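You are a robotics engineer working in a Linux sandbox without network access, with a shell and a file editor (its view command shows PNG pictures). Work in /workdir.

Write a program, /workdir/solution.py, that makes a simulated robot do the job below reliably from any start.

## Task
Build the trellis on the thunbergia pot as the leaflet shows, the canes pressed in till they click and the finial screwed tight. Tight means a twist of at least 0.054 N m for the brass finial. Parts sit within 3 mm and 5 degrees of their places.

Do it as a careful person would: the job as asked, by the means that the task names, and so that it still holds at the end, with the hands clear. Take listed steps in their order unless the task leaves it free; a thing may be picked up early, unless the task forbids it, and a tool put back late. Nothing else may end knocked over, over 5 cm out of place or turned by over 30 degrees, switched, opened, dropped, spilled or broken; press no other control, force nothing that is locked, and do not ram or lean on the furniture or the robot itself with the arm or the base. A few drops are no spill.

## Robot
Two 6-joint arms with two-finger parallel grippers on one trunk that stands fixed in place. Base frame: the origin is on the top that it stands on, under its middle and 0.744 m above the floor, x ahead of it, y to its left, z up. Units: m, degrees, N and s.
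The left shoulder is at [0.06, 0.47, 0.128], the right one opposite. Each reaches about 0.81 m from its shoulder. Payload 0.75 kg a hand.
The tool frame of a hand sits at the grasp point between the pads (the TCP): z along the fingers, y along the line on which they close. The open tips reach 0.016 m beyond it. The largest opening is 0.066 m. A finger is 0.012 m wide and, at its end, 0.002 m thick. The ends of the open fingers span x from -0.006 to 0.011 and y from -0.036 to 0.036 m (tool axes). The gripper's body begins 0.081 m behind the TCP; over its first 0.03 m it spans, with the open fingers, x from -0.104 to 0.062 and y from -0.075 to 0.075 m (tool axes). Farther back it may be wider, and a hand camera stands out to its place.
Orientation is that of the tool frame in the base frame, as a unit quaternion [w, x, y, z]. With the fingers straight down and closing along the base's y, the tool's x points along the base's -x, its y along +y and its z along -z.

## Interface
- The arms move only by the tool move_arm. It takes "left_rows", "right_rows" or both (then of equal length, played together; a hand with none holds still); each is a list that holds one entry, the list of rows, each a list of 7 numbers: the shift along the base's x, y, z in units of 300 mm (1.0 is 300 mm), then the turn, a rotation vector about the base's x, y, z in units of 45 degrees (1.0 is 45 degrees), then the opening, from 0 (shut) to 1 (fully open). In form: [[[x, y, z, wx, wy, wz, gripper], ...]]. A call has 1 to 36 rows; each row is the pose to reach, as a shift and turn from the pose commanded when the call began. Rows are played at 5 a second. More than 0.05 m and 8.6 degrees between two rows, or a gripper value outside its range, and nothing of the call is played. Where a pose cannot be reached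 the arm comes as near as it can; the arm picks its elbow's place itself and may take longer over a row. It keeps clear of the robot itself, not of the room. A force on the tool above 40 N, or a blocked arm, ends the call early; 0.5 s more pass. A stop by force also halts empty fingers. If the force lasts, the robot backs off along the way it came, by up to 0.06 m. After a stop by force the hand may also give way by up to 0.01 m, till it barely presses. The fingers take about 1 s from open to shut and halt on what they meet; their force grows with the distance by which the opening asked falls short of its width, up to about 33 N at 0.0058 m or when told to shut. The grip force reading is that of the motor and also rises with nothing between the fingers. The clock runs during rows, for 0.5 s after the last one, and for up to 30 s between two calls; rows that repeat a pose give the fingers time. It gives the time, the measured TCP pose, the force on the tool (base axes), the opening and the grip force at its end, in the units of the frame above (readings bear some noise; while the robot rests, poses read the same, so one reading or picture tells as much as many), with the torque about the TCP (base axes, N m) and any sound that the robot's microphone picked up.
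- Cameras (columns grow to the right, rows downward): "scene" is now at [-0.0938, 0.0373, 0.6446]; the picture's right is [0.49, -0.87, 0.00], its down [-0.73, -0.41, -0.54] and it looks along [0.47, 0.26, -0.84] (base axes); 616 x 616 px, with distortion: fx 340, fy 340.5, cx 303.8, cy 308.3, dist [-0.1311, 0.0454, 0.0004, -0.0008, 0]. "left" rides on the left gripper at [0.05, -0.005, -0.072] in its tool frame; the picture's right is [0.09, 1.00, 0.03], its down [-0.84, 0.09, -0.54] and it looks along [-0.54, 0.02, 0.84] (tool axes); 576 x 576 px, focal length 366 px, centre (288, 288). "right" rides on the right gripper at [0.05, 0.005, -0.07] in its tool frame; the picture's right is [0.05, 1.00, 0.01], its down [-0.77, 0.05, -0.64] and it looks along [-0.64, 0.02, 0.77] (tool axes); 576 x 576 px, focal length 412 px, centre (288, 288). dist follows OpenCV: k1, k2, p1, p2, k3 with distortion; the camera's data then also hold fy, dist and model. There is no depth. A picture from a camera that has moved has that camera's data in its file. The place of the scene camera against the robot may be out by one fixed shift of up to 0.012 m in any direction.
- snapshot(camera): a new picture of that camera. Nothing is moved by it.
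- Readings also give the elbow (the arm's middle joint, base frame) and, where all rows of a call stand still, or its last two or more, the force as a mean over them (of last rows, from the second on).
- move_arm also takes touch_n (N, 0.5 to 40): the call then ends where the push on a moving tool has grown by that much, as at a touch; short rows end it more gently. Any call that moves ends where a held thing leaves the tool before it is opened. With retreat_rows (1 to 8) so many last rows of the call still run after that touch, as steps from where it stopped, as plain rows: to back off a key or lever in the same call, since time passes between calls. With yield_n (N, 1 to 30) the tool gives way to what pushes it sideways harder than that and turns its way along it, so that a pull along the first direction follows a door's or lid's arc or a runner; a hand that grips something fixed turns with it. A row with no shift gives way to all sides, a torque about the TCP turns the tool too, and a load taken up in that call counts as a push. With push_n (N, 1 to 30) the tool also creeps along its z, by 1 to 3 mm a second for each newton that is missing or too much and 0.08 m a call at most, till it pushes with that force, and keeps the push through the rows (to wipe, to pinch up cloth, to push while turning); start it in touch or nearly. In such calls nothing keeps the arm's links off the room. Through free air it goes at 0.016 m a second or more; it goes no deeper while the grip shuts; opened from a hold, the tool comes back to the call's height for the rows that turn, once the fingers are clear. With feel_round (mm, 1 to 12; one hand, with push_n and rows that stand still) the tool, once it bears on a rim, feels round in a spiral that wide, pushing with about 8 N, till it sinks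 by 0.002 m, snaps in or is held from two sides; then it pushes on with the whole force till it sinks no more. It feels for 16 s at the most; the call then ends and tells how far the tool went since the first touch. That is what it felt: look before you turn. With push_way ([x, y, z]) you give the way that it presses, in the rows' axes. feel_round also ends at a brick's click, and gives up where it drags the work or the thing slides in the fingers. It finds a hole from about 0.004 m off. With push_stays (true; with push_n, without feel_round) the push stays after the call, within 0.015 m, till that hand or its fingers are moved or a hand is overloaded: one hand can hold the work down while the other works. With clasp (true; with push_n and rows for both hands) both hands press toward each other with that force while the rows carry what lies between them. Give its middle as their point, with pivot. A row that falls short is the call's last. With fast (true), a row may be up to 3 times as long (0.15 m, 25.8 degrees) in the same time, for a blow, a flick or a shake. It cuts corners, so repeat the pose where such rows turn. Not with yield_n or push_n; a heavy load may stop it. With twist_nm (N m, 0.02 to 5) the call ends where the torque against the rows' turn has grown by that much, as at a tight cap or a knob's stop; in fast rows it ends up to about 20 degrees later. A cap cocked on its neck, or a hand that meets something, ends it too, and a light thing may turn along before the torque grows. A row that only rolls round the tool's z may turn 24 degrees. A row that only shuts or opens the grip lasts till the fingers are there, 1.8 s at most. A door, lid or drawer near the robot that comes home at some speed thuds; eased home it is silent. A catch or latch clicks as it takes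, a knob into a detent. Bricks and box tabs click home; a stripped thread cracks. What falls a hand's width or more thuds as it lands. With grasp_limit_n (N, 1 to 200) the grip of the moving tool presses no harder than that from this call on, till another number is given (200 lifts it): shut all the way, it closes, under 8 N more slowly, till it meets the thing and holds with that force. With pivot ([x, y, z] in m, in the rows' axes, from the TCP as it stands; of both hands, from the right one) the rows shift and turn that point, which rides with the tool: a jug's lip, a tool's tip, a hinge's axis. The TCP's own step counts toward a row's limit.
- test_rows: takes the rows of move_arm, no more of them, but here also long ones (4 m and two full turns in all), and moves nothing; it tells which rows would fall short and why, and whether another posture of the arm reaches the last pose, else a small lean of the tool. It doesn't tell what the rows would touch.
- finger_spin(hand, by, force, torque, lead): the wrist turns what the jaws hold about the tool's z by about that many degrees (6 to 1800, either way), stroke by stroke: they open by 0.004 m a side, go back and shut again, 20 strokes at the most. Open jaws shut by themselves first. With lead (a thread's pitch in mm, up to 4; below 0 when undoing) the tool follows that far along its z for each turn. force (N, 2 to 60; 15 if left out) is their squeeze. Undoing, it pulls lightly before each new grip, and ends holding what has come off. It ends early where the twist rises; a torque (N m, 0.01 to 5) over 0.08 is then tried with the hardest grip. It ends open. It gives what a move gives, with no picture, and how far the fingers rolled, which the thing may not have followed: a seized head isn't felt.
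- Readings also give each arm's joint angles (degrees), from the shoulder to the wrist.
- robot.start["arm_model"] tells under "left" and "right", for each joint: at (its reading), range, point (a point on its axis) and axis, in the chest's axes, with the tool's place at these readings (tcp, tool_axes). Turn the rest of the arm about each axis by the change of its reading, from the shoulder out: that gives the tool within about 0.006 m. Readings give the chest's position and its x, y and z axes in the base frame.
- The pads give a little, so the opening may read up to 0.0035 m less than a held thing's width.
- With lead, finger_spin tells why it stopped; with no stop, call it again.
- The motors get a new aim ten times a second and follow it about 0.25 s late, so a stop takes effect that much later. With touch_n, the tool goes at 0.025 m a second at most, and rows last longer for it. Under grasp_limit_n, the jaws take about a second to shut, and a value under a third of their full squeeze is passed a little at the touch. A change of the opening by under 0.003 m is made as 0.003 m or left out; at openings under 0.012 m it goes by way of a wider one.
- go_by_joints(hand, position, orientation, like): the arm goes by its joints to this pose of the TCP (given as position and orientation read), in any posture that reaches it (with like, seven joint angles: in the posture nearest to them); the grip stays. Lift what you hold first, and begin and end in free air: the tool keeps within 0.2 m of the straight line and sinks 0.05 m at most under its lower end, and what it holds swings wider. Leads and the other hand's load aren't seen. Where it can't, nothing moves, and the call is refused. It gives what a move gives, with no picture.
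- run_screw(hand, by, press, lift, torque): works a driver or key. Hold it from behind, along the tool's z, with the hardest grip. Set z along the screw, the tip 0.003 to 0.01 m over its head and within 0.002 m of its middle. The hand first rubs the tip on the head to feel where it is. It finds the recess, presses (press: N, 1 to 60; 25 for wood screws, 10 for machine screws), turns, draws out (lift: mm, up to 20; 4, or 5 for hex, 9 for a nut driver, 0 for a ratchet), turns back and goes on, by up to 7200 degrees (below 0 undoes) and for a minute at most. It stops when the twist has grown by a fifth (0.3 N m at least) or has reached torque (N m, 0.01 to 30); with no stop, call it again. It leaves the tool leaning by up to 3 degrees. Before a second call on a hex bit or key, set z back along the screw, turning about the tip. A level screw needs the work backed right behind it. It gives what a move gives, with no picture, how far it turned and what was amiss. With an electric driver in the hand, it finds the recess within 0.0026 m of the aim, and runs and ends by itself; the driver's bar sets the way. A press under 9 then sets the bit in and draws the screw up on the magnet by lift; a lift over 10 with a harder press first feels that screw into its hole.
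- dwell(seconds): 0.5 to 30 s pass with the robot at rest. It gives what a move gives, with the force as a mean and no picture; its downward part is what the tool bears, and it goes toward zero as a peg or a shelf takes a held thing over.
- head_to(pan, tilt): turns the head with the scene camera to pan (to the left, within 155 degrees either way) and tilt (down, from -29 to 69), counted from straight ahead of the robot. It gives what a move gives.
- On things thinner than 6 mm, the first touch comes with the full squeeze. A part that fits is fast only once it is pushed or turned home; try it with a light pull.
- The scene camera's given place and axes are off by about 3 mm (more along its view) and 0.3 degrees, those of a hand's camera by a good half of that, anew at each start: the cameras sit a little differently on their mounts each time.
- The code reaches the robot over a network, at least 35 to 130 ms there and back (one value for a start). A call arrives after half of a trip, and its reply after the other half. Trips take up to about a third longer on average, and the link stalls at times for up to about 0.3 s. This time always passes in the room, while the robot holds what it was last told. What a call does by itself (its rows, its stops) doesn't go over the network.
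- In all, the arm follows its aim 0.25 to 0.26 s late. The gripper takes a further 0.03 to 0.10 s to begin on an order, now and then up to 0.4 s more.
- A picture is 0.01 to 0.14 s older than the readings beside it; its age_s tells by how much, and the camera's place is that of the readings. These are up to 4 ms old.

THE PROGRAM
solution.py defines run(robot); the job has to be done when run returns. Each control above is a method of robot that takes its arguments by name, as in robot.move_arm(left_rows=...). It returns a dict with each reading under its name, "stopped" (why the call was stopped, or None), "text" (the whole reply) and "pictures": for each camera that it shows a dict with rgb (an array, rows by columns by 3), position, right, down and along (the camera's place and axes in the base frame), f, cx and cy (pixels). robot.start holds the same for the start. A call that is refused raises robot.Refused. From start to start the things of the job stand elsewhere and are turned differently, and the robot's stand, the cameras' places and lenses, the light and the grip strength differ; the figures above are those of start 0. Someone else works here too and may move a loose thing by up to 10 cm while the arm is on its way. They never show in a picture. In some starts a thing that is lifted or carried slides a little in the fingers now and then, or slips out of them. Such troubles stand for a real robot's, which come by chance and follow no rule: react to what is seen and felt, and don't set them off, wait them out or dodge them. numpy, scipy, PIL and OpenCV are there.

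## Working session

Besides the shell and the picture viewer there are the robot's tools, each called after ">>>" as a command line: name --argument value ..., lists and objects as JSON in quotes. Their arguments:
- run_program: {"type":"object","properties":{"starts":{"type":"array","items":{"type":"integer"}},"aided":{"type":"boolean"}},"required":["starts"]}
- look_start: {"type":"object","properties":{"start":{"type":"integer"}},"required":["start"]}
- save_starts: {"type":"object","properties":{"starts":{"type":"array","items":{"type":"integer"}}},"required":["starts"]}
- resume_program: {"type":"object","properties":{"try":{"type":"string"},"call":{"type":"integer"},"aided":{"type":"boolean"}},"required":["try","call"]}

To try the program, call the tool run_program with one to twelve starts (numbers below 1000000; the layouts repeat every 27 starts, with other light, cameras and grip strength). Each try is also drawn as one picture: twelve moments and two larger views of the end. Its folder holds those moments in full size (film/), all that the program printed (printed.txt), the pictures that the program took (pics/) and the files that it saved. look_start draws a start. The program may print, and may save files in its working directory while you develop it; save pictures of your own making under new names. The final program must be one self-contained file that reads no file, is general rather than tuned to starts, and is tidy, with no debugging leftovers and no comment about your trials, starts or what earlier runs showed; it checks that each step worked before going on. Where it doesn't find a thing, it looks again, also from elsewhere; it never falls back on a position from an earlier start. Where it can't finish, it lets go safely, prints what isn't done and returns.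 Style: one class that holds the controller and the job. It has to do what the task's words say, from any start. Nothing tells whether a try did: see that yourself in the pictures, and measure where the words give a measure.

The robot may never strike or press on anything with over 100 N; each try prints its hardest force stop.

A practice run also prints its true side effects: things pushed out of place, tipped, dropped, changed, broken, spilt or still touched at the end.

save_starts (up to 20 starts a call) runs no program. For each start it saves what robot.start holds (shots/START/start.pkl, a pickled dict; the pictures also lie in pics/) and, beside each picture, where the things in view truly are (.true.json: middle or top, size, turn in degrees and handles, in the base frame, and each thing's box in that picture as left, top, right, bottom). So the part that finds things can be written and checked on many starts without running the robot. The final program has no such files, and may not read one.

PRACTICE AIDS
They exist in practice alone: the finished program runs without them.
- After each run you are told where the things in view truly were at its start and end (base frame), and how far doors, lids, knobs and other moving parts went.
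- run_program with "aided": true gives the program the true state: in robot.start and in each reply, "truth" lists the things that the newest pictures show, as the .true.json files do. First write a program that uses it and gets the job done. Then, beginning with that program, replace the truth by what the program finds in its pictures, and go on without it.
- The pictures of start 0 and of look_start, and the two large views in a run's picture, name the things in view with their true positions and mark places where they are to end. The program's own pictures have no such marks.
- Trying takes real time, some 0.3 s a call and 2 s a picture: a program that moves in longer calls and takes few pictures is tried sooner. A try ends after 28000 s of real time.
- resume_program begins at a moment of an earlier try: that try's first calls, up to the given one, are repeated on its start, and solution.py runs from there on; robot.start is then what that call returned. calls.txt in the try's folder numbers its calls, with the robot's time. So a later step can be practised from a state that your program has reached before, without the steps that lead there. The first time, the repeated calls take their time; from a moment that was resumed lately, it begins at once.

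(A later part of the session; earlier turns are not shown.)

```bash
        """The least gap between the arm, with the balls of its load, and the posts, for rows of joint angles.

        Walls aren't seen, so the hand also keeps within a fence around the places where the kit has stood.
        """
        tools, limbs = forward(hand, joints + joint_errors(joints, self.value(hand + " joints")))
        bulk = np.vstack([hand_balls(opening), *load])
        points = bulk[:, :3] @ np.swapaxes(tools[:, :3, :3], 1, 2) + tools[:, None, :3, 3]
        fence = ((self.extent + FENCE_MARGIN - points @ FENCE_SIDES.T).min(axis=2) - bulk[:, 3]).min(axis=1)
        return np.minimum(fence, gaps(np.hstack([points, limbs]), np.r_[bulk[:, 3], LIMB_RADII], posts))

    def load(self, hand):
        name = self.held(hand)
        if not name:
            return ()
        bulk = self.things[name].part.bulk
        return np.c_[apply(inverse(self.tool(hand)) @ self.sized(self.pose(name)), bulk[:, :3]), bulk[:, 3]]

    def rate(self, hand, tools, posts, opening, lead=0.045):
        """A cost for each tool pose; infinite unless the arm can be there, and above and behind it by lead."""
        joints = np.array([self.joints_for(hand, poses)
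                           for poses in (tools, shift(lead * UP) @ tools, tools @ shift(-lead * UP))])
        margin = margins(joints).min(axis=0)
        able = (margin > 0) & (abs(joints - joints[0]).max(axis=(0, 2)) < 0.8)
        room = np.zeros(len(tools))
        for rows in joints[::-1] if lead else joints[:1]:
            room[able] = self.room(hand, rows[able], posts, opening)
            able &= room > 0.0005
        costs = np.full(len(tools), np.inf)
        costs[able] = (3 * np.exp(-room[able] / 0.005) + 2 * np.exp(-margin[able] / 8)
                       + 3 * np.exp(-(np.degrees(joints[0, able, 4]) - 14) / 12))
        for failed, aim in self.failed_aims:
            costs += 2 * (failed == hand) * np.exp(-(((tools - aim) / [0.7, 0.7, 0.7, 0.1])**2).sum(axis=(1, 2)))
        return np.where(costs < 8, costs, np.inf)

    def best(self, hand, tools, costs):
        """The index of the tool pose that costs least, the way to it included."""
        require(np.isfinite(costs).any(), f"the {hand} arm finds no pose for its next move")
        return (costs + 0.2 * abs(self.joints_for(hand, tools) - self.joints(hand)).max(axis=1)).argmin()

    def route(self, hand, goal):
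        """Waypoints to these joint angles that keep the arm and its load clear of everything."""
        start, posts, load = self.joints(hand), self.posts(), self.load(hand)
        opening = max(self.opening[hand], self.read[hand + "_opening"])
        ends = self.room(hand, np.array([start, goal]), posts, opening, load)

        def raised(joints, height):
            """The same wrist, higher and where need be nearer to the shoulder."""
            tool = shift(height * UP) @ forward(hand, joints)[0][0]
            wrist = tool[:3, 3] - HAND_LENGTH * tool[:3, 2] - SHOULDER[hand]
            tool[:2, 3] -= wrist[:2] * max(0, 1 - np.sqrt(max(0.01, 0.585**2 - wrist[2]**2)) / np.hypot(*wrist[:2]))
            return np.clip(backward(hand, tool)[0], JOINT_LOW, JOINT_HIGH)

        def shortfall(waypoints):
            path = np.vstack([between(hand, a, b, 0.015) for a, b in zip([start] + waypoints, waypoints)])
            tools = forward(hand, np.vstack([start, path]))[0][:, :3, 3]
            gone = np.cumsum(np.linalg.norm(np.diff(tools, axis=0), axis=1))
            wanted = np.minimum(0.035, np.minimum(ends[0] + 0.3 * gone, ends[1] + 0.3 * (gone[-1] - gone)) - 0.003)
            return (wanted - self.room(hand, path, posts, opening, load)).max()

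        options = [[goal]] + [[raised(start, up), raised(goal, down), goal] for up, down in sorted(
            ((up, down) for up in (0.03, 0.08, 0.16, 0.25) for down in (0.03, 0.08, 0.16, 0.25)), key=sum)]
        high = [np.r_[joints[0], np.radians([-25, 75]), joints[3:]] for joints in (start, goal)]
        options += [[raised(start, up), *high, raised(goal, up), goal] for up in (0.04, 0.1, 0.2)]
        best = np.inf, None
        for waypoints in options:
            best = min(best, (shortfall(waypoints), waypoints), key=lambda pair: pair[0])
            if best[0] <= 0:
                break
        return best[1]

    def travel(self, hand, goal):
        """Takes the tool to a true pose, with the other arm out of the way."""
        if self.working not in (None, hand):
            self.park(self.working)
        self.working, self.aim = hand, (hand, goal)
        joints = self.joints_for(hand, goal)[0]
        require(margins(joints) > -4, f"the {hand} arm doesn't reach its aim")
        self.follow(hand, self.route(hand, joints))

    def park(self, hand):
        folded = np.radians([[swing, -40, 105, 0, 112, 0] for swing in (0, -15, 15, -30, 30)])
        room = self.room(hand, folded, self.posts(), FULL_OPENING, self.load(hand))
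        goal = folded[room.clip(max=0.06).argmax()]
        if abs(goal - self.joints(hand)).max() > 0.1:
            self.follow(hand, self.route(hand, goal))
        self.working = None if self.working == hand else self.working

    def viewpoints(self, hand, point, distance, slant=0):
        """Tool poses from which the hand's camera sees a point, and their costs, which favour this slant."""
        sight = CAMERA_IN_TOOL + distance * np.array([-0.37, 0.0, 0.93])
        tilts = np.repeat([0, 15, 30, 45, 60], 24)
        tools = np.array([shift(point) @ turn("z", 15 * index) @ from_above(tilt) @ shift(-sight)
                          for index, tilt in enumerate(tilts)])
        costs = self.rate(hand, tools, self.posts() + [0, 0, 0.025, 0.025], FULL_OPENING, 0.0)
        rays = np.linspace(point, tools[:, :3, 3] + tools[:, :3, :3] @ CAMERA_IN_TOOL, 11, axis=1)[:, 3:]
        return tools, costs + abs(tilts - slant) / 30 + 2 * (gaps(rays, 0.01, self.posts()) < 0)

    def switch_cost(self, hand):
        return 0.3 * (hand != self.working) + 0.5 * (hand not in self.calibrated)

    def grip_costs(self, name, poses, grips, spare):
        """For each hand, pose, grip and spin, the cost of holding a thing there, the jaws opening by spare."""
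        part = self.things[name].part
        tools = np.reshape(poses, (-1, 1, 1, 4, 4)) @ np.array(
            [[turn("z", spin) @ shift(self.scale * way.hold) @ way.tool for spin in part.spins] for way in grips])
        level = abs(tools[..., 2, 1]) < abs(tools[..., 2, 1]).min(axis=2, keepdims=True) + 0.1
        costs = np.full((len(HANDS), *level.shape), np.inf)
        for hand, own in zip(HANDS, costs):
            own[level] = self.rate(hand, tools[level], self.posts(name), self.scale * part.width + spare)
        return costs

    def placing_costs(self, name, poses):
        """For each hand, pose and grip, the cost of putting a thing there."""
        grips = self.things[name].part.grips
        return self.grip_costs(name, poses, grips, RELEASE_SPARE).min(axis=3) + [way.cost for way in grips]

    def taking_costs(self, name, grips):
        """For each hand, grip and spin, the cost of taking a thing from where it is."""
        costs = self.grip_costs(name, self.pose(name), grips, TAKE_SPARE)[:, 0]
        return costs + np.array([self.switch_cost(hand) for hand in HANDS])[:, None, None]

    def stopovers(self, name, seat):
        """Free poses of a thing on the table, their costs by hand and grip, and the cost of going on to its seat."""
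        part = self.things[name].part
        spots = np.mgrid[-0.1:0.7:0.05, -0.5:0.6:0.05, :1].reshape(3, -1).T + self.table * UP
        size = np.linalg.norm(apply(part.rest, part.bulk[:, :3])[:, :2], axis=1).max()
        free = gaps(spots[:, None], size, self.posts(name)[1:])
        spots = spots[(spots @ FENCE_SIDES.T < self.extent).all(axis=1) & (free > 0.045)]
        poses = np.array([shift(spot) @ turn("z", angle) @ self.resting(part)
                          for spot in spots for angle in range(0, 360, 45)])
        costs = self.placing_costs(name, poses)
        return poses, costs, (costs + self.placing_costs(name, seat)).min(axis=(0, 2))

E
cat > src/7_survey.py <<'E'
    # Finding things

    def find(self, camera, view, name, support, poses, deviations):
        """Notes a thing at the one of these poses where its outline fits best, if it fits at any."""
        merits = []
        for pose in poses:
            self.put(name, support, pose, deviations)
            merits.append(self.match(camera, view, name).merit)
        if max(merits, default=0) < 0.65:
            self.things[name].support = None
            return False
        self.put(name, support, poses[np.argmax(merits)], deviations)
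        self.measure(camera, view, name)
        self.extent = np.maximum(self.extent, FENCE_SIDES @ self.middle(name))
        return True

    def sightings(self, camera, view, part, height=0.0):
        """The likeliest places of a part at this height over the table, as (merit, pose)."""
        floor = self.sized(shift((self.table + self.scale * height) * UP))
        return scan(view, self.camera(camera, view), part, floor, self.screens(camera, view))

    def vacant(self, pose):
        return all(np.linalg.norm((self.pose(name) - pose)[:3, 3]) > 0.02 for name in filter(self.base, CANES))

    def search(self, camera, view):
        """Looks in one picture for everything that is lost."""
        for name, thing in self.things.items():
            part = thing.part
            if not thing.support and self.next_seat and self.next_seat.part is part and self.base(self.next_seat.support):
                if self.vacant(self.pose_of(self.next_seat)):
                    self.find(camera, view, name, self.next_seat.support, [self.pose_of(self.next_seat)], PERCHED)
            if not thing.support and part is CANE and self.base("block"):
                for hole in apply(self.sized(self.pose("block")), BLOCK_HOLES):
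                    if self.vacant(shift(hole)) and self.find(camera, view, name, "table", [shift(hole)], IN_BLOCK):
                        break
            if thing.support:
                continue
            sightings = self.sightings(camera, view, part)
            if part is LEAFLET:
                if sightings and sightings[0][0] > 0.78:
                    self.put(name, "table", sightings[0][1], np.zeros(6))
                continue
            poses = [pose for _, pose in sightings]
            if part is POT:
                poses = [pose @ turn("z", 90 * round((self.pot_heading - heading(pose[:3, 0])) / 90)) for pose in poses]
            if lean(part.rest) > 30:
                poses = [pose @ turn("z", angle) for pose in poses for angle in (0, 180)]
            self.find(camera, view, name, "table", [pose @ self.resting(part) for pose in poses], ON_TABLE)

    def look_at(self, point, distance, slant=0):
        """Takes the camera of the free hand that gets there best to a point; gives that hand and its view."""
        options = {hand: self.viewpoints(hand, point, distance, slant) for hand in HANDS if not self.held(hand)}
        hand = min(options, key=lambda hand: options[hand][1].min() + self.switch_cost(hand))
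        tool = options[hand][0][self.best(hand, *options[hand])]
        self.calibrate(hand)
        self.opening[hand] = FULL_OPENING
        self.travel(hand, tool)
        return hand, self.look(hand)

    def outlooks(self):
        """More and more views of the table: from the turned head, then from the hands."""
        pan, tilt = self.robot.start["head pan, tilt"]
        for aside, down in ((-35, 66), (35, 66), (0, tilt)):
            self.call("head_to", pan=pan + aside, tilt=down)
            self.search("scene", self.look("scene"))
        for name in filter(self.base, ("pot", "block")):
            for way in around(4):
                if self.lost():
                    with suppress(RuntimeError):
                        self.search(*self.look_at(self.pose(name)[:3, 3] + 0.15 * way, 0.3))

    def lost(self):
        return [name for name, thing in self.things.items() if not thing.support]

    def survey(self):
        """Takes both arms out of the way, checks where the loose things are and finds the lost ones."""
        for hand in sorted(HANDS, key=lambda hand: hand != self.working):
            self.park(hand)
        view = self.look("scene")
        for name, thing in self.things.items():
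            if name != "leaflet" and (thing.support == "table" or name == self.doubted and self.base(name)):
                self.loosen(name, spread([2, 2, 0], [0, 0, 2]) if thing.support == "table" else PERCHED)
                if not self.measure("scene", view, name):
                    self.lose(name)
        self.doubted = None
        self.search("scene", view)
        if self.lost():
            self.outlooks()

    def calibrate(self, hand):
        """Looks at the pot with the wrist rolled three ways, which tells the errors of this arm and its camera."""
        rolls = [np.inf]
        for distance in (0.27, 0.22, 0.2) if hand not in self.calibrated else ():
            require(self.base("pot"), "the pot isn't found")
            tools, costs = self.viewpoints(hand, apply(self.pose("pot"), SOCKET_TOP * self.scale * UP), distance)
            fresh = abs(self.joints_for(hand, tools)[:, 5:] - rolls).min(axis=1).clip(max=1.1)
            self.opening[hand] = FULL_OPENING
            self.travel(hand, tools[self.best(hand, tools, costs - 4 * fresh)])
            self.observe(hand, "pot")
            rolls.append(self.joints(hand)[5])
        self.calibrated.add(hand)

    def inspect(self, name):
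        """Tells from close by how a lying thing is turned."""
        hand, view = self.look_at(self.middle(name), 0.2)
        middle = shift(self.middle(name))
        poses = [middle @ turn("z", angle) @ inverse(middle) @ self.pose(name) for angle in range(0, 360, 30)]
        require(self.find(hand, view, name, "table", poses, ON_TABLE), f"the {name} doesn't show where it was")

E
cat > src/8_job.py <<'E'
    # Handling

    def reach_for(self, name, grips, onward):
        """Puts the open fingers around a thing in the way that costs least, with the onward costs by hand and grip."""
        part = self.things[name].part
        costs = self.taking_costs(name, grips) + onward[:, :, None]
        require(np.isfinite(costs).any(), f"no hand gets at the {name}")
        side, way, spin = np.unravel_index(costs.argmin(), costs.shape)
        hand, hold = HANDS[side], turn("z", part.spins[spin]) @ shift(self.scale * grips[way].hold)

        def goal(behind):
            return self.pose(name) @ hold @ grips[way].tool @ shift(0, 0, -behind)

        self.calibrate(hand)
        self.opening[hand] = self.scale * part.width + TAKE_SPARE
        self.travel(hand, goal(0.05))
        self.loosen(name, spread([2, 2, 0], [0, 0, 2]))
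        self.observe(hand, name)
        self.settle(hand, goal(0.04), within=0.002)
        self.line(hand, goal(0))
        self.measure(hand, self.look(hand), name)
        self.settle(hand, goal(0), within=0.001)
        return hand, hold

    def take(self, name, onward):
        part = self.things[name].part
        hand, hold = self.reach_for(name, part.grips, onward)
        self.set_opening(hand, 0.0)
        require(0.8 < self.read[hand + "_opening"] / (self.scale * part.width) < 1.2, f"the fingers missed the {name}")
        held = inverse(self.tool(hand)) @ self.pose(name) @ hold
        # The pads have centred the part and laid its axis flat between them.
        held[:3, :3] = Rotation.align_vectors(held[:3, 2] * [1, 0, 1], held[:3, 2])[0].as_matrix() @ held[:3, :3]
        held[1, 3] = 0
        self.put(name, hand, self.tool(hand) @ held @ inverse(hold), spread([1, 0.2, 1], [0.6, 2, 1]))
        self.rise(hand, 0.045)
        self.observe(hand)

    def carrying_costs(self, hand, poses):
        """Poses of the held thing, spun about its axis; the tool's poses for them; their costs."""
        name = self.held(hand)
        spun = (np.reshape(poses, (-1, 1, 4, 4)) @ [turn("z", spin) for spin in self.things[name].part.spins])
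        tools = spun @ inverse(self.pose(name)) @ self.tool(hand)
        level, costs = abs(tools[..., 2, 1]) < 0.15, np.full(spun.shape[:2], np.inf)
        costs[level] = self.rate(hand, tools[level], self.posts(), self.read[hand + "_opening"] + RELEASE_SPARE)
        return spun, tools, costs

    def fetch(self, name, seat):
        """Gets a thing into a hand that can bring it to its seat, if need be by way of a free place on the table."""
        for _ in range(3):
            if self.base(name) == "table":
                if lean(self.pose(name)) > 30:
                    self.inspect(name)
                onward = self.placing_costs(name, self.pose_of(seat))[:, 0]
                if np.isinf(self.taking_costs(name, self.things[name].part.grips).min(axis=2) + onward).all():
                    _, costs, later = self.stopovers(name, self.pose_of(seat))
                    onward = (costs + later[:, None]).min(axis=1)
                self.take(name, onward)
            hand = self.base(name)
            require(hand, f"the {name} isn't found")
            if np.isfinite(self.carrying_costs(hand, self.pose_of(seat))[2]).any():
                return hand
            self.lay_down(hand, seat)
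        raise RuntimeError(f"no hand gets the {name} to its seat")

    def lay_down(self, hand, seat):
        """Puts the held thing on the table, where it can best be taken to its seat from."""
        name = self.held(hand)
        poses, _, later = self.stopovers(name, self.pose_of(seat))
        spun, tools, costs = self.carrying_costs(hand, poses)
        pose = spun.reshape(-1, 4, 4)[self.best(hand, tools.reshape(-1, 4, 4), (costs + later.clip(max=30)[:, None]).ravel())]
        self.travel(hand, self.holding(hand, pose, 0.04))
        self.observe(hand)
        self.settle(hand, self.holding(hand, pose, 0.006), within=0.002)
        self.line(hand, self.holding(hand, pose, -0.002), step=0.004)
        self.push(hand, 4, 1.4)
        self.release(hand, "table", pose, ON_TABLE)

    def holding(self, hand, pose, height):
        """The tool's pose that has the held thing at a height over a pose."""
        return shift(height * UP) @ pose @ inverse(self.pose(self.held(hand))) @ self.tool(hand)

    def release(self, hand, support, pose, deviations):
        name = self.held(hand)
        self.put(name, support, pose, deviations)
        self.set_opening(hand, self.scale * self.things[name].part.width + RELEASE_SPARE)
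        self.back_off(hand)
        self.renew(hand + " wander", WANDER)

    def pose_of(self, seat):
        return self.pose(seat.support) @ shift(self.scale * seat.place)

    def offset(self, name, seat):
        """How far a thing is beside and above its seat, and by how much it leans."""
        local = inverse(self.pose_of(seat)) @ self.pose(name)
        return np.hypot(*local[:2, 3]), local[2, 3], lean(local)

    def sits(self, name, seat, above):
        return self.base(name) == "table" and all(np.abs(self.offset(name, seat)) < (0.003, above, 4))

    def place(self, name, seat):
        """Lowers a thing into or onto its seat, and lets go of it once it has gone far enough."""
        hand = self.fetch(name, seat)
        _, tools, costs = self.carrying_costs(hand, self.pose_of(seat))
        spin = turn("z", seat.part.spins[self.best(hand, tools[0], costs[0])])
        clear = self.scale * seat.depth + 0.0035

        def goal(height):
            return self.holding(hand, self.pose_of(seat) @ spin, height)

        self.travel(hand, goal(clear + 0.025))
        self.loosen("pot", spread([0.7, 0.7, 0], [0, 0, 0.5]))
        for height, within in ((clear + 0.012, 0.0015), (clear, 0.0006)):
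            self.observe(hand, *seat.guides)
            self.settle(hand, goal(height), (inverse(self.tool(hand)) @ self.pose(name))[:3, 3], within)
        self.line(hand, goal(seat.short), step=0.004)
        self.push(hand, seat.force)
        self.loosen(hand + " wander", FLEX)
        self.observe(hand, *seat.guides)
        require(self.offset(name, seat)[1] < (seat.short + self.scale * seat.depth) / 2 + 0.001, f"the {name} didn't go in")
        self.release(hand, seat.support, self.pose(name), PERCHED)
        self.observe(hand, *seat.guides, name)

    def press(self, name, force):
        """Presses on the top of a cane with the shut fingertips."""
        tilts = np.repeat([0, 10, 20, 30, 40], 24)
        tips = np.array([turn("z", 15 * index) @ from_above(tilt) @ shift(-PAD_MIDDLE - 0.0035 * (tilt > 0), 0, -FINGER_REACH)
                         for index, tilt in enumerate(tilts)])

        def over(height):
            return shift(apply(self.pose(name), self.scale * CANE_LENGTH * UP) + height * UP)

        costs = {hand: self.rate(hand, over(0.006) @ tips, self.posts(), 0.0, 0.015) + tilts / 15 for hand in HANDS}
        hand = min(HANDS, key=lambda hand: costs[hand].min() + 5 * self.switch_cost(hand))
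        tip = tips[self.best(hand, over(0.006) @ tips, costs[hand] / 2)]
        self.calibrate(hand)
        self.opening[hand] = 0.03
        self.travel(hand, over(0.02) @ tip)
        self.observe(hand, name)
        self.set_opening(hand, 0.0)
        self.settle(hand, over(0.003) @ tip)
        self.line(hand, over(-0.002) @ tip)
        self.push(hand, force, 3.0)
        self.rise(hand, 0.02)

    # The job

    def next_cane(self):
        """The cane for the next seat, chosen so that the later seats can be served too."""
        loose = [name for name in filter(self.base, CANES) if name not in self.clicked]
        require(loose, "no loose cane is found")
        begun = [name for name in loose if self.things[name].support != "table"]
        if begun:
            return begun[0]
        seats = [self.pose("pot") @ shift(self.scale * (seat.place + (seat.support == "hoop") * HOOP_SEAT.place))
                 for seat in CANE_SEATS[len(self.clicked):]]
        placing = self.placing_costs(loose[0], seats[:len(loose)])
        costs = [(self.taking_costs(name, CANE.grips).min(axis=2)[:, None] + placing).min(axis=(0, 2)) for name in loose]
        # A cane that is hemmed in now may be free later, so the next seat's cost counts most.
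        return loose[linear_sum_assignment(np.transpose(costs).clip(max=20) * np.c_[[2] + [1] * (len(costs[0]) - 1)])[1][0]]

    def set_cane(self, seat):
        name = self.next_cane()
        if not self.sits(name, seat, 0.008):
            self.place(name, seat)
        for force in (28, 30):
            if self.clicks == len(self.clicked):
                self.press(name, force)
        require(self.clicks > len(self.clicked), f"the {name} didn't click")
        self.clicked.append(name)
        self.clicks = len(self.clicked)
        self.put(name, seat.support, self.pose_of(seat), np.zeros(6))

    def set_ring(self, name, seat):
        if not self.sits(name, seat, 0.003):
            self.place(name, seat)
        require(self.sits(name, seat, 0.003), f"the {name} doesn't sit right")

    def set_finial(self, seat):
        if not self.sits("finial", seat, THREAD + 0.002):
            self.screwed = 0.0
            self.place("finial", seat)
        self.screw(seat)

    def screw(self, seat):
        hand, _ = self.reach_for("finial", SCREWING_GRIPS, np.array([[way.cost for way in SCREWING_GRIPS]] * 2))
        tool, stops = inverse(self.pose("finial")) @ self.tool(hand), 0
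        for _ in range(14):
            reply = self.call("finger_spin", hand=hand, by=360, force=20, lead=1000 * PITCH, torque=TIGHT + 0.021)
            self.way[hand] = np.zeros(6)
            rolled = reply["fingers rolled"]
            self.screwed += rolled
            stops = stops + 1 if reply["stopped"] and (stops == 0 or rolled < 20) else int(bool(reply["stopped"]))
            self.loosen("finial", spread([0.3, 0.3, 1], [0.2, 0.2, 0]))
            self.loosen("pot", spread([0.7, 0.7, 0], [0, 0, 0.5]))
            self.observe(hand, "finial", "crown")
            if stops == 3:
                break
            self.settle(hand, self.pose("finial") @ tool, within=0.0015)
        self.back_off(hand)
        require(stops == 3, "the finial doesn't get tight")
        hand, view = self.look_at(self.middle("finial"), 0.17, 60)
        self.loosen("finial", spread([0.3, 0.3, 1], [0.2, 0.2, 0]))
        require(self.measure(hand, view, "crown") and self.measure(hand, view, "finial")
                and self.sits("finial", seat, 0.0015), "the finial isn't down on the crown")

    def recover(self):
        """Frees the working hand, and surveys the table."""
        hand = self.working
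        if hand:
            self.failed_aims.append(self.aim)
            with suppress(RuntimeError):
                if self.held(hand):
                    self.rise(hand, 0.03)
                else:
                    self.set_opening(hand, max(self.opening[hand], min(FULL_OPENING, self.read[hand + "_opening"] + RELEASE_SPARE)))
                    self.back_off(hand)
            self.renew(hand + " wander", WANDER)
        self.survey()

    def attempt(self, step, seat):
        """Tries a step, again after each setback; True once it has worked."""
        self.next_seat = seat
        for attempt in range(ATTEMPTS):
            try:
                if attempt or not self.calibrated:
                    self.recover()
                require(self.base(seat.support), f"the {seat.support} isn't found")
                step(seat)
                return True
            except (RuntimeError, self.robot.Refused) as setback:
                print(f"Setback with {seat.title}: {setback}")
        return False

    def build(self):
        steps = ([(self.set_cane, seat) for seat in CANE_SEATS[:4]] + [(partial(self.set_ring, "hoop"), HOOP_SEAT)]
                 + [(self.set_cane, seat) for seat in CANE_SEATS[4:]] + [(partial(self.set_ring, "crown"), CROWN_SEAT)]
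                 + [(self.set_finial, FINIAL_SEAT)])
        self.search("scene", make_view(self.robot.start["pictures"]["scene"]))
        while steps and self.attempt(*steps[0]):
            steps.pop(0)
        for hand in HANDS:
            with suppress(RuntimeError, self.robot.Refused):
                if self.held(hand):
                    self.lay_down(hand, self.next_seat)
            with suppress(RuntimeError, self.robot.Refused):
                self.park(hand)
        print("Not done: " + "; ".join(seat.title for _, seat in steps) if steps else "The trellis is built.")


def run(robot):
    TrellisBuilder(robot).build()
E
rm src/7_job.py
python3 - <<'E'
import re
def sub(f,a,b):
    s=open(f).read(); assert s.count(a)==1,(f,a,s.count(a)); open(f,'w').write(s.replace(a,b))
sub('src/1_head.py','from types import','from contextlib import suppress\nfrom functools import partial\nfrom types import')
sub('src/1_head.py','''UP = np.array([0.0, 0.0, 1.0])

''','''UP = np.array([0.0, 0.0, 1.0])


def require(condition, setback):
    if not condition:
        raise RuntimeError(setback)

''')
sub('src/1_head.py','''def apart(a, b):
    """The level distance between two poses."""
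    return np.linalg.norm(a[:2, 3] - b[:2, 3])


''','')
sub('src/1_head.py','from scipy.spatial.transform','from scipy.spatial.distance import cdist\nfrom scipy.spatial.transform')
s=open('src/2_arm.py').read(); s=s[:s.index('def gaps(')]+'''def gaps(points, radii, posts):
    """For each row of balls, their least gap to upright posts (x, y, radius, top)."""
    least = [np.zeros(0)]
    for chunk in np.array_split(points.reshape(-1, 3), 1 + points.size // 3000):
        beside, above = cdist(chunk[:, :2], posts[:, :2]) - posts[:, 2], chunk[:, 2:] - posts[:, 3]
        outside = np.sqrt(np.maximum(beside, 0)**2 + np.maximum(above, 0)**2)
        least.append((outside + np.minimum(np.maximum(beside, above), 0)).min(axis=1))
    return (np.concatenate(least).reshape(points.shape[:2]) - radii).min(axis=1)


'''; open('src/2_arm.py','w').write(s.replace("least = [np.zeros(0)]","least = []"))
sub('src/3_parts.py','''HOOP_SEAT = SOCKET_TOP - SPIGOT + CANE_LENGTH - CUP_DEPTH
CROWN_SEAT = HOOP_SEAT + HOOP_HEIGHT - SPIGOT + CANE_LENGTH - CUP_DEPTH
''','''STOREY = CANE_LENGTH - SPIGOT - CUP_DEPTH
''')
sub('src/3_parts.py','CUP_DEPTH = 0.0313, 0.0106, 0.0125','CUP_DEPTH = 0.0313, 0.0106, 0.0132')
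sub('src/3_parts.py','width=0.011,','width=2 * CANE_RADIUS,')
sub('src/3_parts.py','''CANES = [f"cane {number}" for number in range(8)]
''','''CANES = [f"cane {number}" for number in range(8)]


def seat_for(title, part, support, place, depth, short, force):
    """Where a part ends on its support. It meets it at depth above there, and a push of force takes it short of there."""
    return SimpleNamespace(title=title, part=part, support=support, place=np.array(place), depth=depth, short=short,
                           force=force, guides=["pot", "hoop"] if support == "hoop" else [support])


CANE_SEATS = [seat_for(f"the {count} cane in the {support}", CANE, support, (*at, top - SPIGOT), SPIGOT, 0.004, 10)
              for support, top in (("pot", SOCKET_TOP), ("hoop", HOOP_HEIGHT))
              for count, at in zip(("first", "second", "third", "fourth"), SOCKETS)]
HOOP_SEAT = seat_for("the hoop on the canes", HOOP, "pot", (SOCKET_TOP + STOREY) * UP, CUP_DEPTH, 0.001, 12)
CROWN_SEAT = seat_for("the crown on the canes", CROWN, "hoop", (HOOP_HEIGHT + STOREY) * UP, CUP_DEPTH, 0.001, 12)
FINIAL_SEAT = seat_for("the finial on the crown", FINIAL, "crown", HUB_TOP * UP, STUD_TOP - HUB_TOP, 0.005, 4)
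''')
sub('src/4_vision.py','count=0)','count=0, surprise=0.0)')
sub('src/5_estimate.py','FENCE_SIDES, FENCE_MARGIN','''ON_TABLE, IN_BLOCK = spread([5, 5, 0.3], [0.2, 0.2, 8]), spread([2, 2, 0.5], [1, 1, 0.1])
PERCHED = spread([1, 1, 3], [2, 2, 1])
TAKE_SPARE, RELEASE_SPARE = 0.018, 0.008
FENCE_SIDES, FENCE_MARGIN''')
sub('src/5_estimate.py','self.aim, self.failed_aims = set(), None, None, []','self.aim, self.failed_aims, self.doubted = set(), None, None, [], None')
E
./build.sh; wc lib.py; python3 -c "import lib"
cat > t30.py <<'E'
"""offline survey on start pictures"""
import sys,pickle,json,time
from lib import *
N={"pot":"thunbergia pot","hoop":"trellis hoop","crown":"trellis crown","finial":"brass finial","block":"cane block","cane":"trellis cane"}
class T(TrellisBuilder):
    def match(s,*a):
        f=super().match(*a); s.m.setdefault(a[2],[]).append(f.merit); return f
for k in eval(sys.argv[1]):
    st=pickle.load(open(f'/workdir/shots/{k}/start.pkl','rb')); Tr=json.load(open(f'/workdir/shots/{k}/pics/000_scene.true.json'))['things']
    b=T(SimpleNamespace(start=st)); b.m={}; t0=time.process_time(); b.search("scene",make_view(st['pictures']['scene']))
    out=f'{k:2d} sc {b.scale-[t for t in Tr if t["name"]==N["pot"]][0]["size"][0]/.1772:+.3f}'
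    for n in b.things:
        ts=[t for t in Tr if t['name']==N.get(n.split()[0])]
        if n=='leaflet': out+=' L' if b.base(n) else ' -'; continue
        m=sorted(set(np.round(b.m.get(n,[0]),2)))[::-1]
        d=min([np.linalg.norm(b.middle(n)[:2]-t['centre'][:2]) for t in ts],default=0)*1e3 if b.base(n) else -1
        out+=(f' |{n[:2]} ' if n[:4]!='cane' else ' ')+('LOST' if d<0 else f'{d:.0f}')+'('+'/'.join('%d'%(100*x) for x in m[:2 if n[:4]!='cane' else 1])+')'
    print(out,'%.0fs'%(time.process_time()-t0),flush=True)
E
(OMP_NUM_THREADS=1 python3 t30.py "range(0,27,2)" > o0.txt 2>&1 & OMP_NUM_THREADS=1 python3 t30.py "range(1,27,2)" > o1.txt 2>&1; wait; sort -n o0.txt o1.txt)
```

```text
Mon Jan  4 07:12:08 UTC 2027
1_head.py
2_arm.py
3_parts.py
4_vision.py
6_control.py
7_job.py
 1358  8342 71914 lib.py
 0 sc +0.006 |po 4(100/27) |bl 5(85/40) L |cr 7(93/70) |ho 5(87/32) |fi 3(100/71) 6(100) 5(100) 4(100) 3(100) 6(100) 5(97) 5(100) 4(100) 6s
 1 sc -0.011 |po 7(100/41) |bl 0(72/47) L |cr 8(98/64) |ho 9(91/35) |fi 255(100/92) 7(100) 8(100) 7(100) 9(100) 7(100) 8(100) 8(100) 9(100) 6s
 2 sc +0.008 |po 9(99/32) |bl 9(95/49) L |cr 9(95/67) |ho 8(86/24) |fi 7(69/62) 9(100) 8(100) 8(100) 8(100) 9(100) 9(100) 9(100) 9(100) 5s
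 3 sc +0.005 |po 6(98/33) |bl 8(92/44) L |cr 6(98/70) |ho 6(85/41) |fi 297(83/0) 9(100) 9(100) 9(100) 9(100) 7(100) 8(100) 9(100) 9(100) 5s
 4 sc -0.001 |po 10(99/33) |bl 10(93/43) L |cr 11(86/74) |ho 11(89/27) |fi LOST(39/36) 11(100) 11(100) 11(100) 10(100) 10(100) 9(100) 10(100) 10(100) 6s
 5 sc -0.010 |po 6(98/33) |bl 7(92/45) - |cr 5(94/67) |ho 4(86/50) |fi 7(100/81) 7(100) 7(100) 6(100) 7(100) 7(100) 7(100) 7(100) 7(100) 6s
 6 sc -0.002 |po 14(98/97) |bl 14(91/60) L |cr 15(93/76) |ho 14(83/32) |fi 10(93/92) 13(97) 13(97) 13(100) 13(100) 13(100) 13(100) 13(97) 14(100) 6s
 7 sc +0.005 |po 13(97/63) |bl 15(90/89) - |cr 12(90/63) |ho 14(82/39) |fi 14(92/80) 14(100) 13(100) 14(100) 14(100) 12(100) 14(100) 14(100) 14(100) 6s
 8 sc +0.001 |po 8(99/65) |bl 6(92/46) L |cr 8(96/71) |ho 8(88/24) |fi 399(79/71) 7(100) 7(100) 7(100) 8(100) 7(100) 7(100) 8(100) 7(100) 6s
 9 sc +0.005 |po 10(96/50) |bl 13(77/45) L |cr 9(90/67) |ho 10(86/37) |fi 12(93/89) 11(100) 11(100) 12(100) 13(100) 11(100) 12(100) 11(100) 12(100) 6s
10 sc -0.013 |po 9(100/35) |bl 0(97/44) L |cr 9(92/72) |ho 4(83/28) |fi 12(96/88) 12(97) 13(100) 13(100) 13(100) 14(100) 12(100) 13(100) 13(100) 6s
11 sc -0.000 |po 10(98/32) |bl 0(91/32) L |cr 10(97/71) |ho 8(89/32) |fi 6(100/97) 9(100) 10(100) 10(100) 9(100) 10(100) 10(100) 10(100) 9(100) 6s
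12 sc +0.026 |po 7(99/73) |bl 12(90/89) L |cr 10(95/66) |ho 2(83/26) |fi 11(90/72) 13(91) 13(94) 11(100) 10(100) 14(94) 12(93) 11(100) 9(100) 6s
13 sc +0.006 |po 14(99/67) |bl 15(79/28) L |cr 14(94/64) |ho 14(87/20) |fi 10(94/91) 15(100) 15(100) 14(100) 14(97) 15(95) 15(100) 14(97) 14(100) 5s
14 sc -0.012 |po 4(95/62) |bl 9(94/93) - |cr 4(98/46) |ho 6(80/38) |fi 1127(100/80) 6(100) 8(100) 8(97) 8(97) 6(100) 6(100) 8(100) 9(100) 6s
15 sc +0.003 |po 10(100/32) |bl 9(91/39) L |cr 11(92/56) |ho 11(82/31) |fi 14(100/93) 9(100) 9(98) 9(100) 9(100) 10(100) 10(100) 10(100) 9(100) 6s
16 sc +0.020 |po 16(100/65) |bl 27(82/81) - |cr 16(91/66) |ho 12(88/40) |fi LOST(42/39) 21(98) 20(100) 20(100) 23(82) 24(94) 23(82) 22(67) 18(100) 6s
17 sc +0.004 |po 3(99/28) |bl 0(93/47) L |cr 3(93/68) |ho 3(86/25) |fi 7(93/89) 6(100) 6(100) 5(100) 5(100) 6(100) 5(100) 4(100) 4(100) 6s
18 sc -0.010 |po 9(97/25) |bl 0(92/47) L |cr 9(92/73) |ho 6(85/11) |fi LOST(44/39) 12(100) 12(100) 12(100) 12(100) 11(100) 12(100) 12(100) 11(100) 5s
19 sc -0.015 |po 6(99/66) |bl 5(87/43) - |cr 5(92/61) |ho 8(88/36) |fi LOST(44/43) 4(97) 4(98) 5(98) 5(100) 5(100) 5(100) 5(100) 6(100) 6s
20 sc +0.008 |po 8(99/30) |bl 8(91/50) L |cr 7(97/67) |ho 6(89/26) |fi 14(94/91) 9(95) 9(100) 10(100) 10(100) 9(100) 9(100) 9(100) 9(100) 5s
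21 sc +0.004 |po 9(96/39) |bl 10(89/44) L |cr 9(93/76) |ho 12(88/26) |fi 9(97/93) 9(100) 9(100) 9(100) 10(100) 9(100) 9(100) 10(100) 11(100) 5s
22 sc -0.001 |po 12(97/30) |bl 13(94/45) L |cr 11(93/73) |ho 13(88/17) |fi 13(94/87) 12(100) 13(100) 12(100) 12(100) 13(100) 12(100) 12(100) 12(100) 5s
23 sc +0.008 |po 16(99/30) |bl 15(80/77) - |cr 19(94/67) |ho 16(94/33) |fi 15(97/88) 14(100) 14(100) 14(100) 14(100) 15(98) 15(100) 14(100) 14(100) 5s
24 sc -0.003 |po 5(99/86) |bl 8(83/45) L |cr 6(97/65) |ho 6(91/34) |fi 10(96/63) 7(100) 7(100) 7(100) 8(100) 6(100) 7(100) 6(100) 8(100) 5s
25 sc +0.001 |po 9(99/44) |bl 0(93/42) L |cr 8(92/66) |ho 8(87/27) |fi 344(92/86) 11(100) 11(100) 11(100) 11(100) 10(100) 11(100) 11(100) 12(100) 5s
26 sc -0.010 |po 6(97/41) |bl 0(90/49) L |cr 4(96/73) |ho 1(81/26) |fi 7(100/96) 7(95) 8(100) 8(97) 9(100) 7(100) 7(97) 8(100) 8(100) 5s
```

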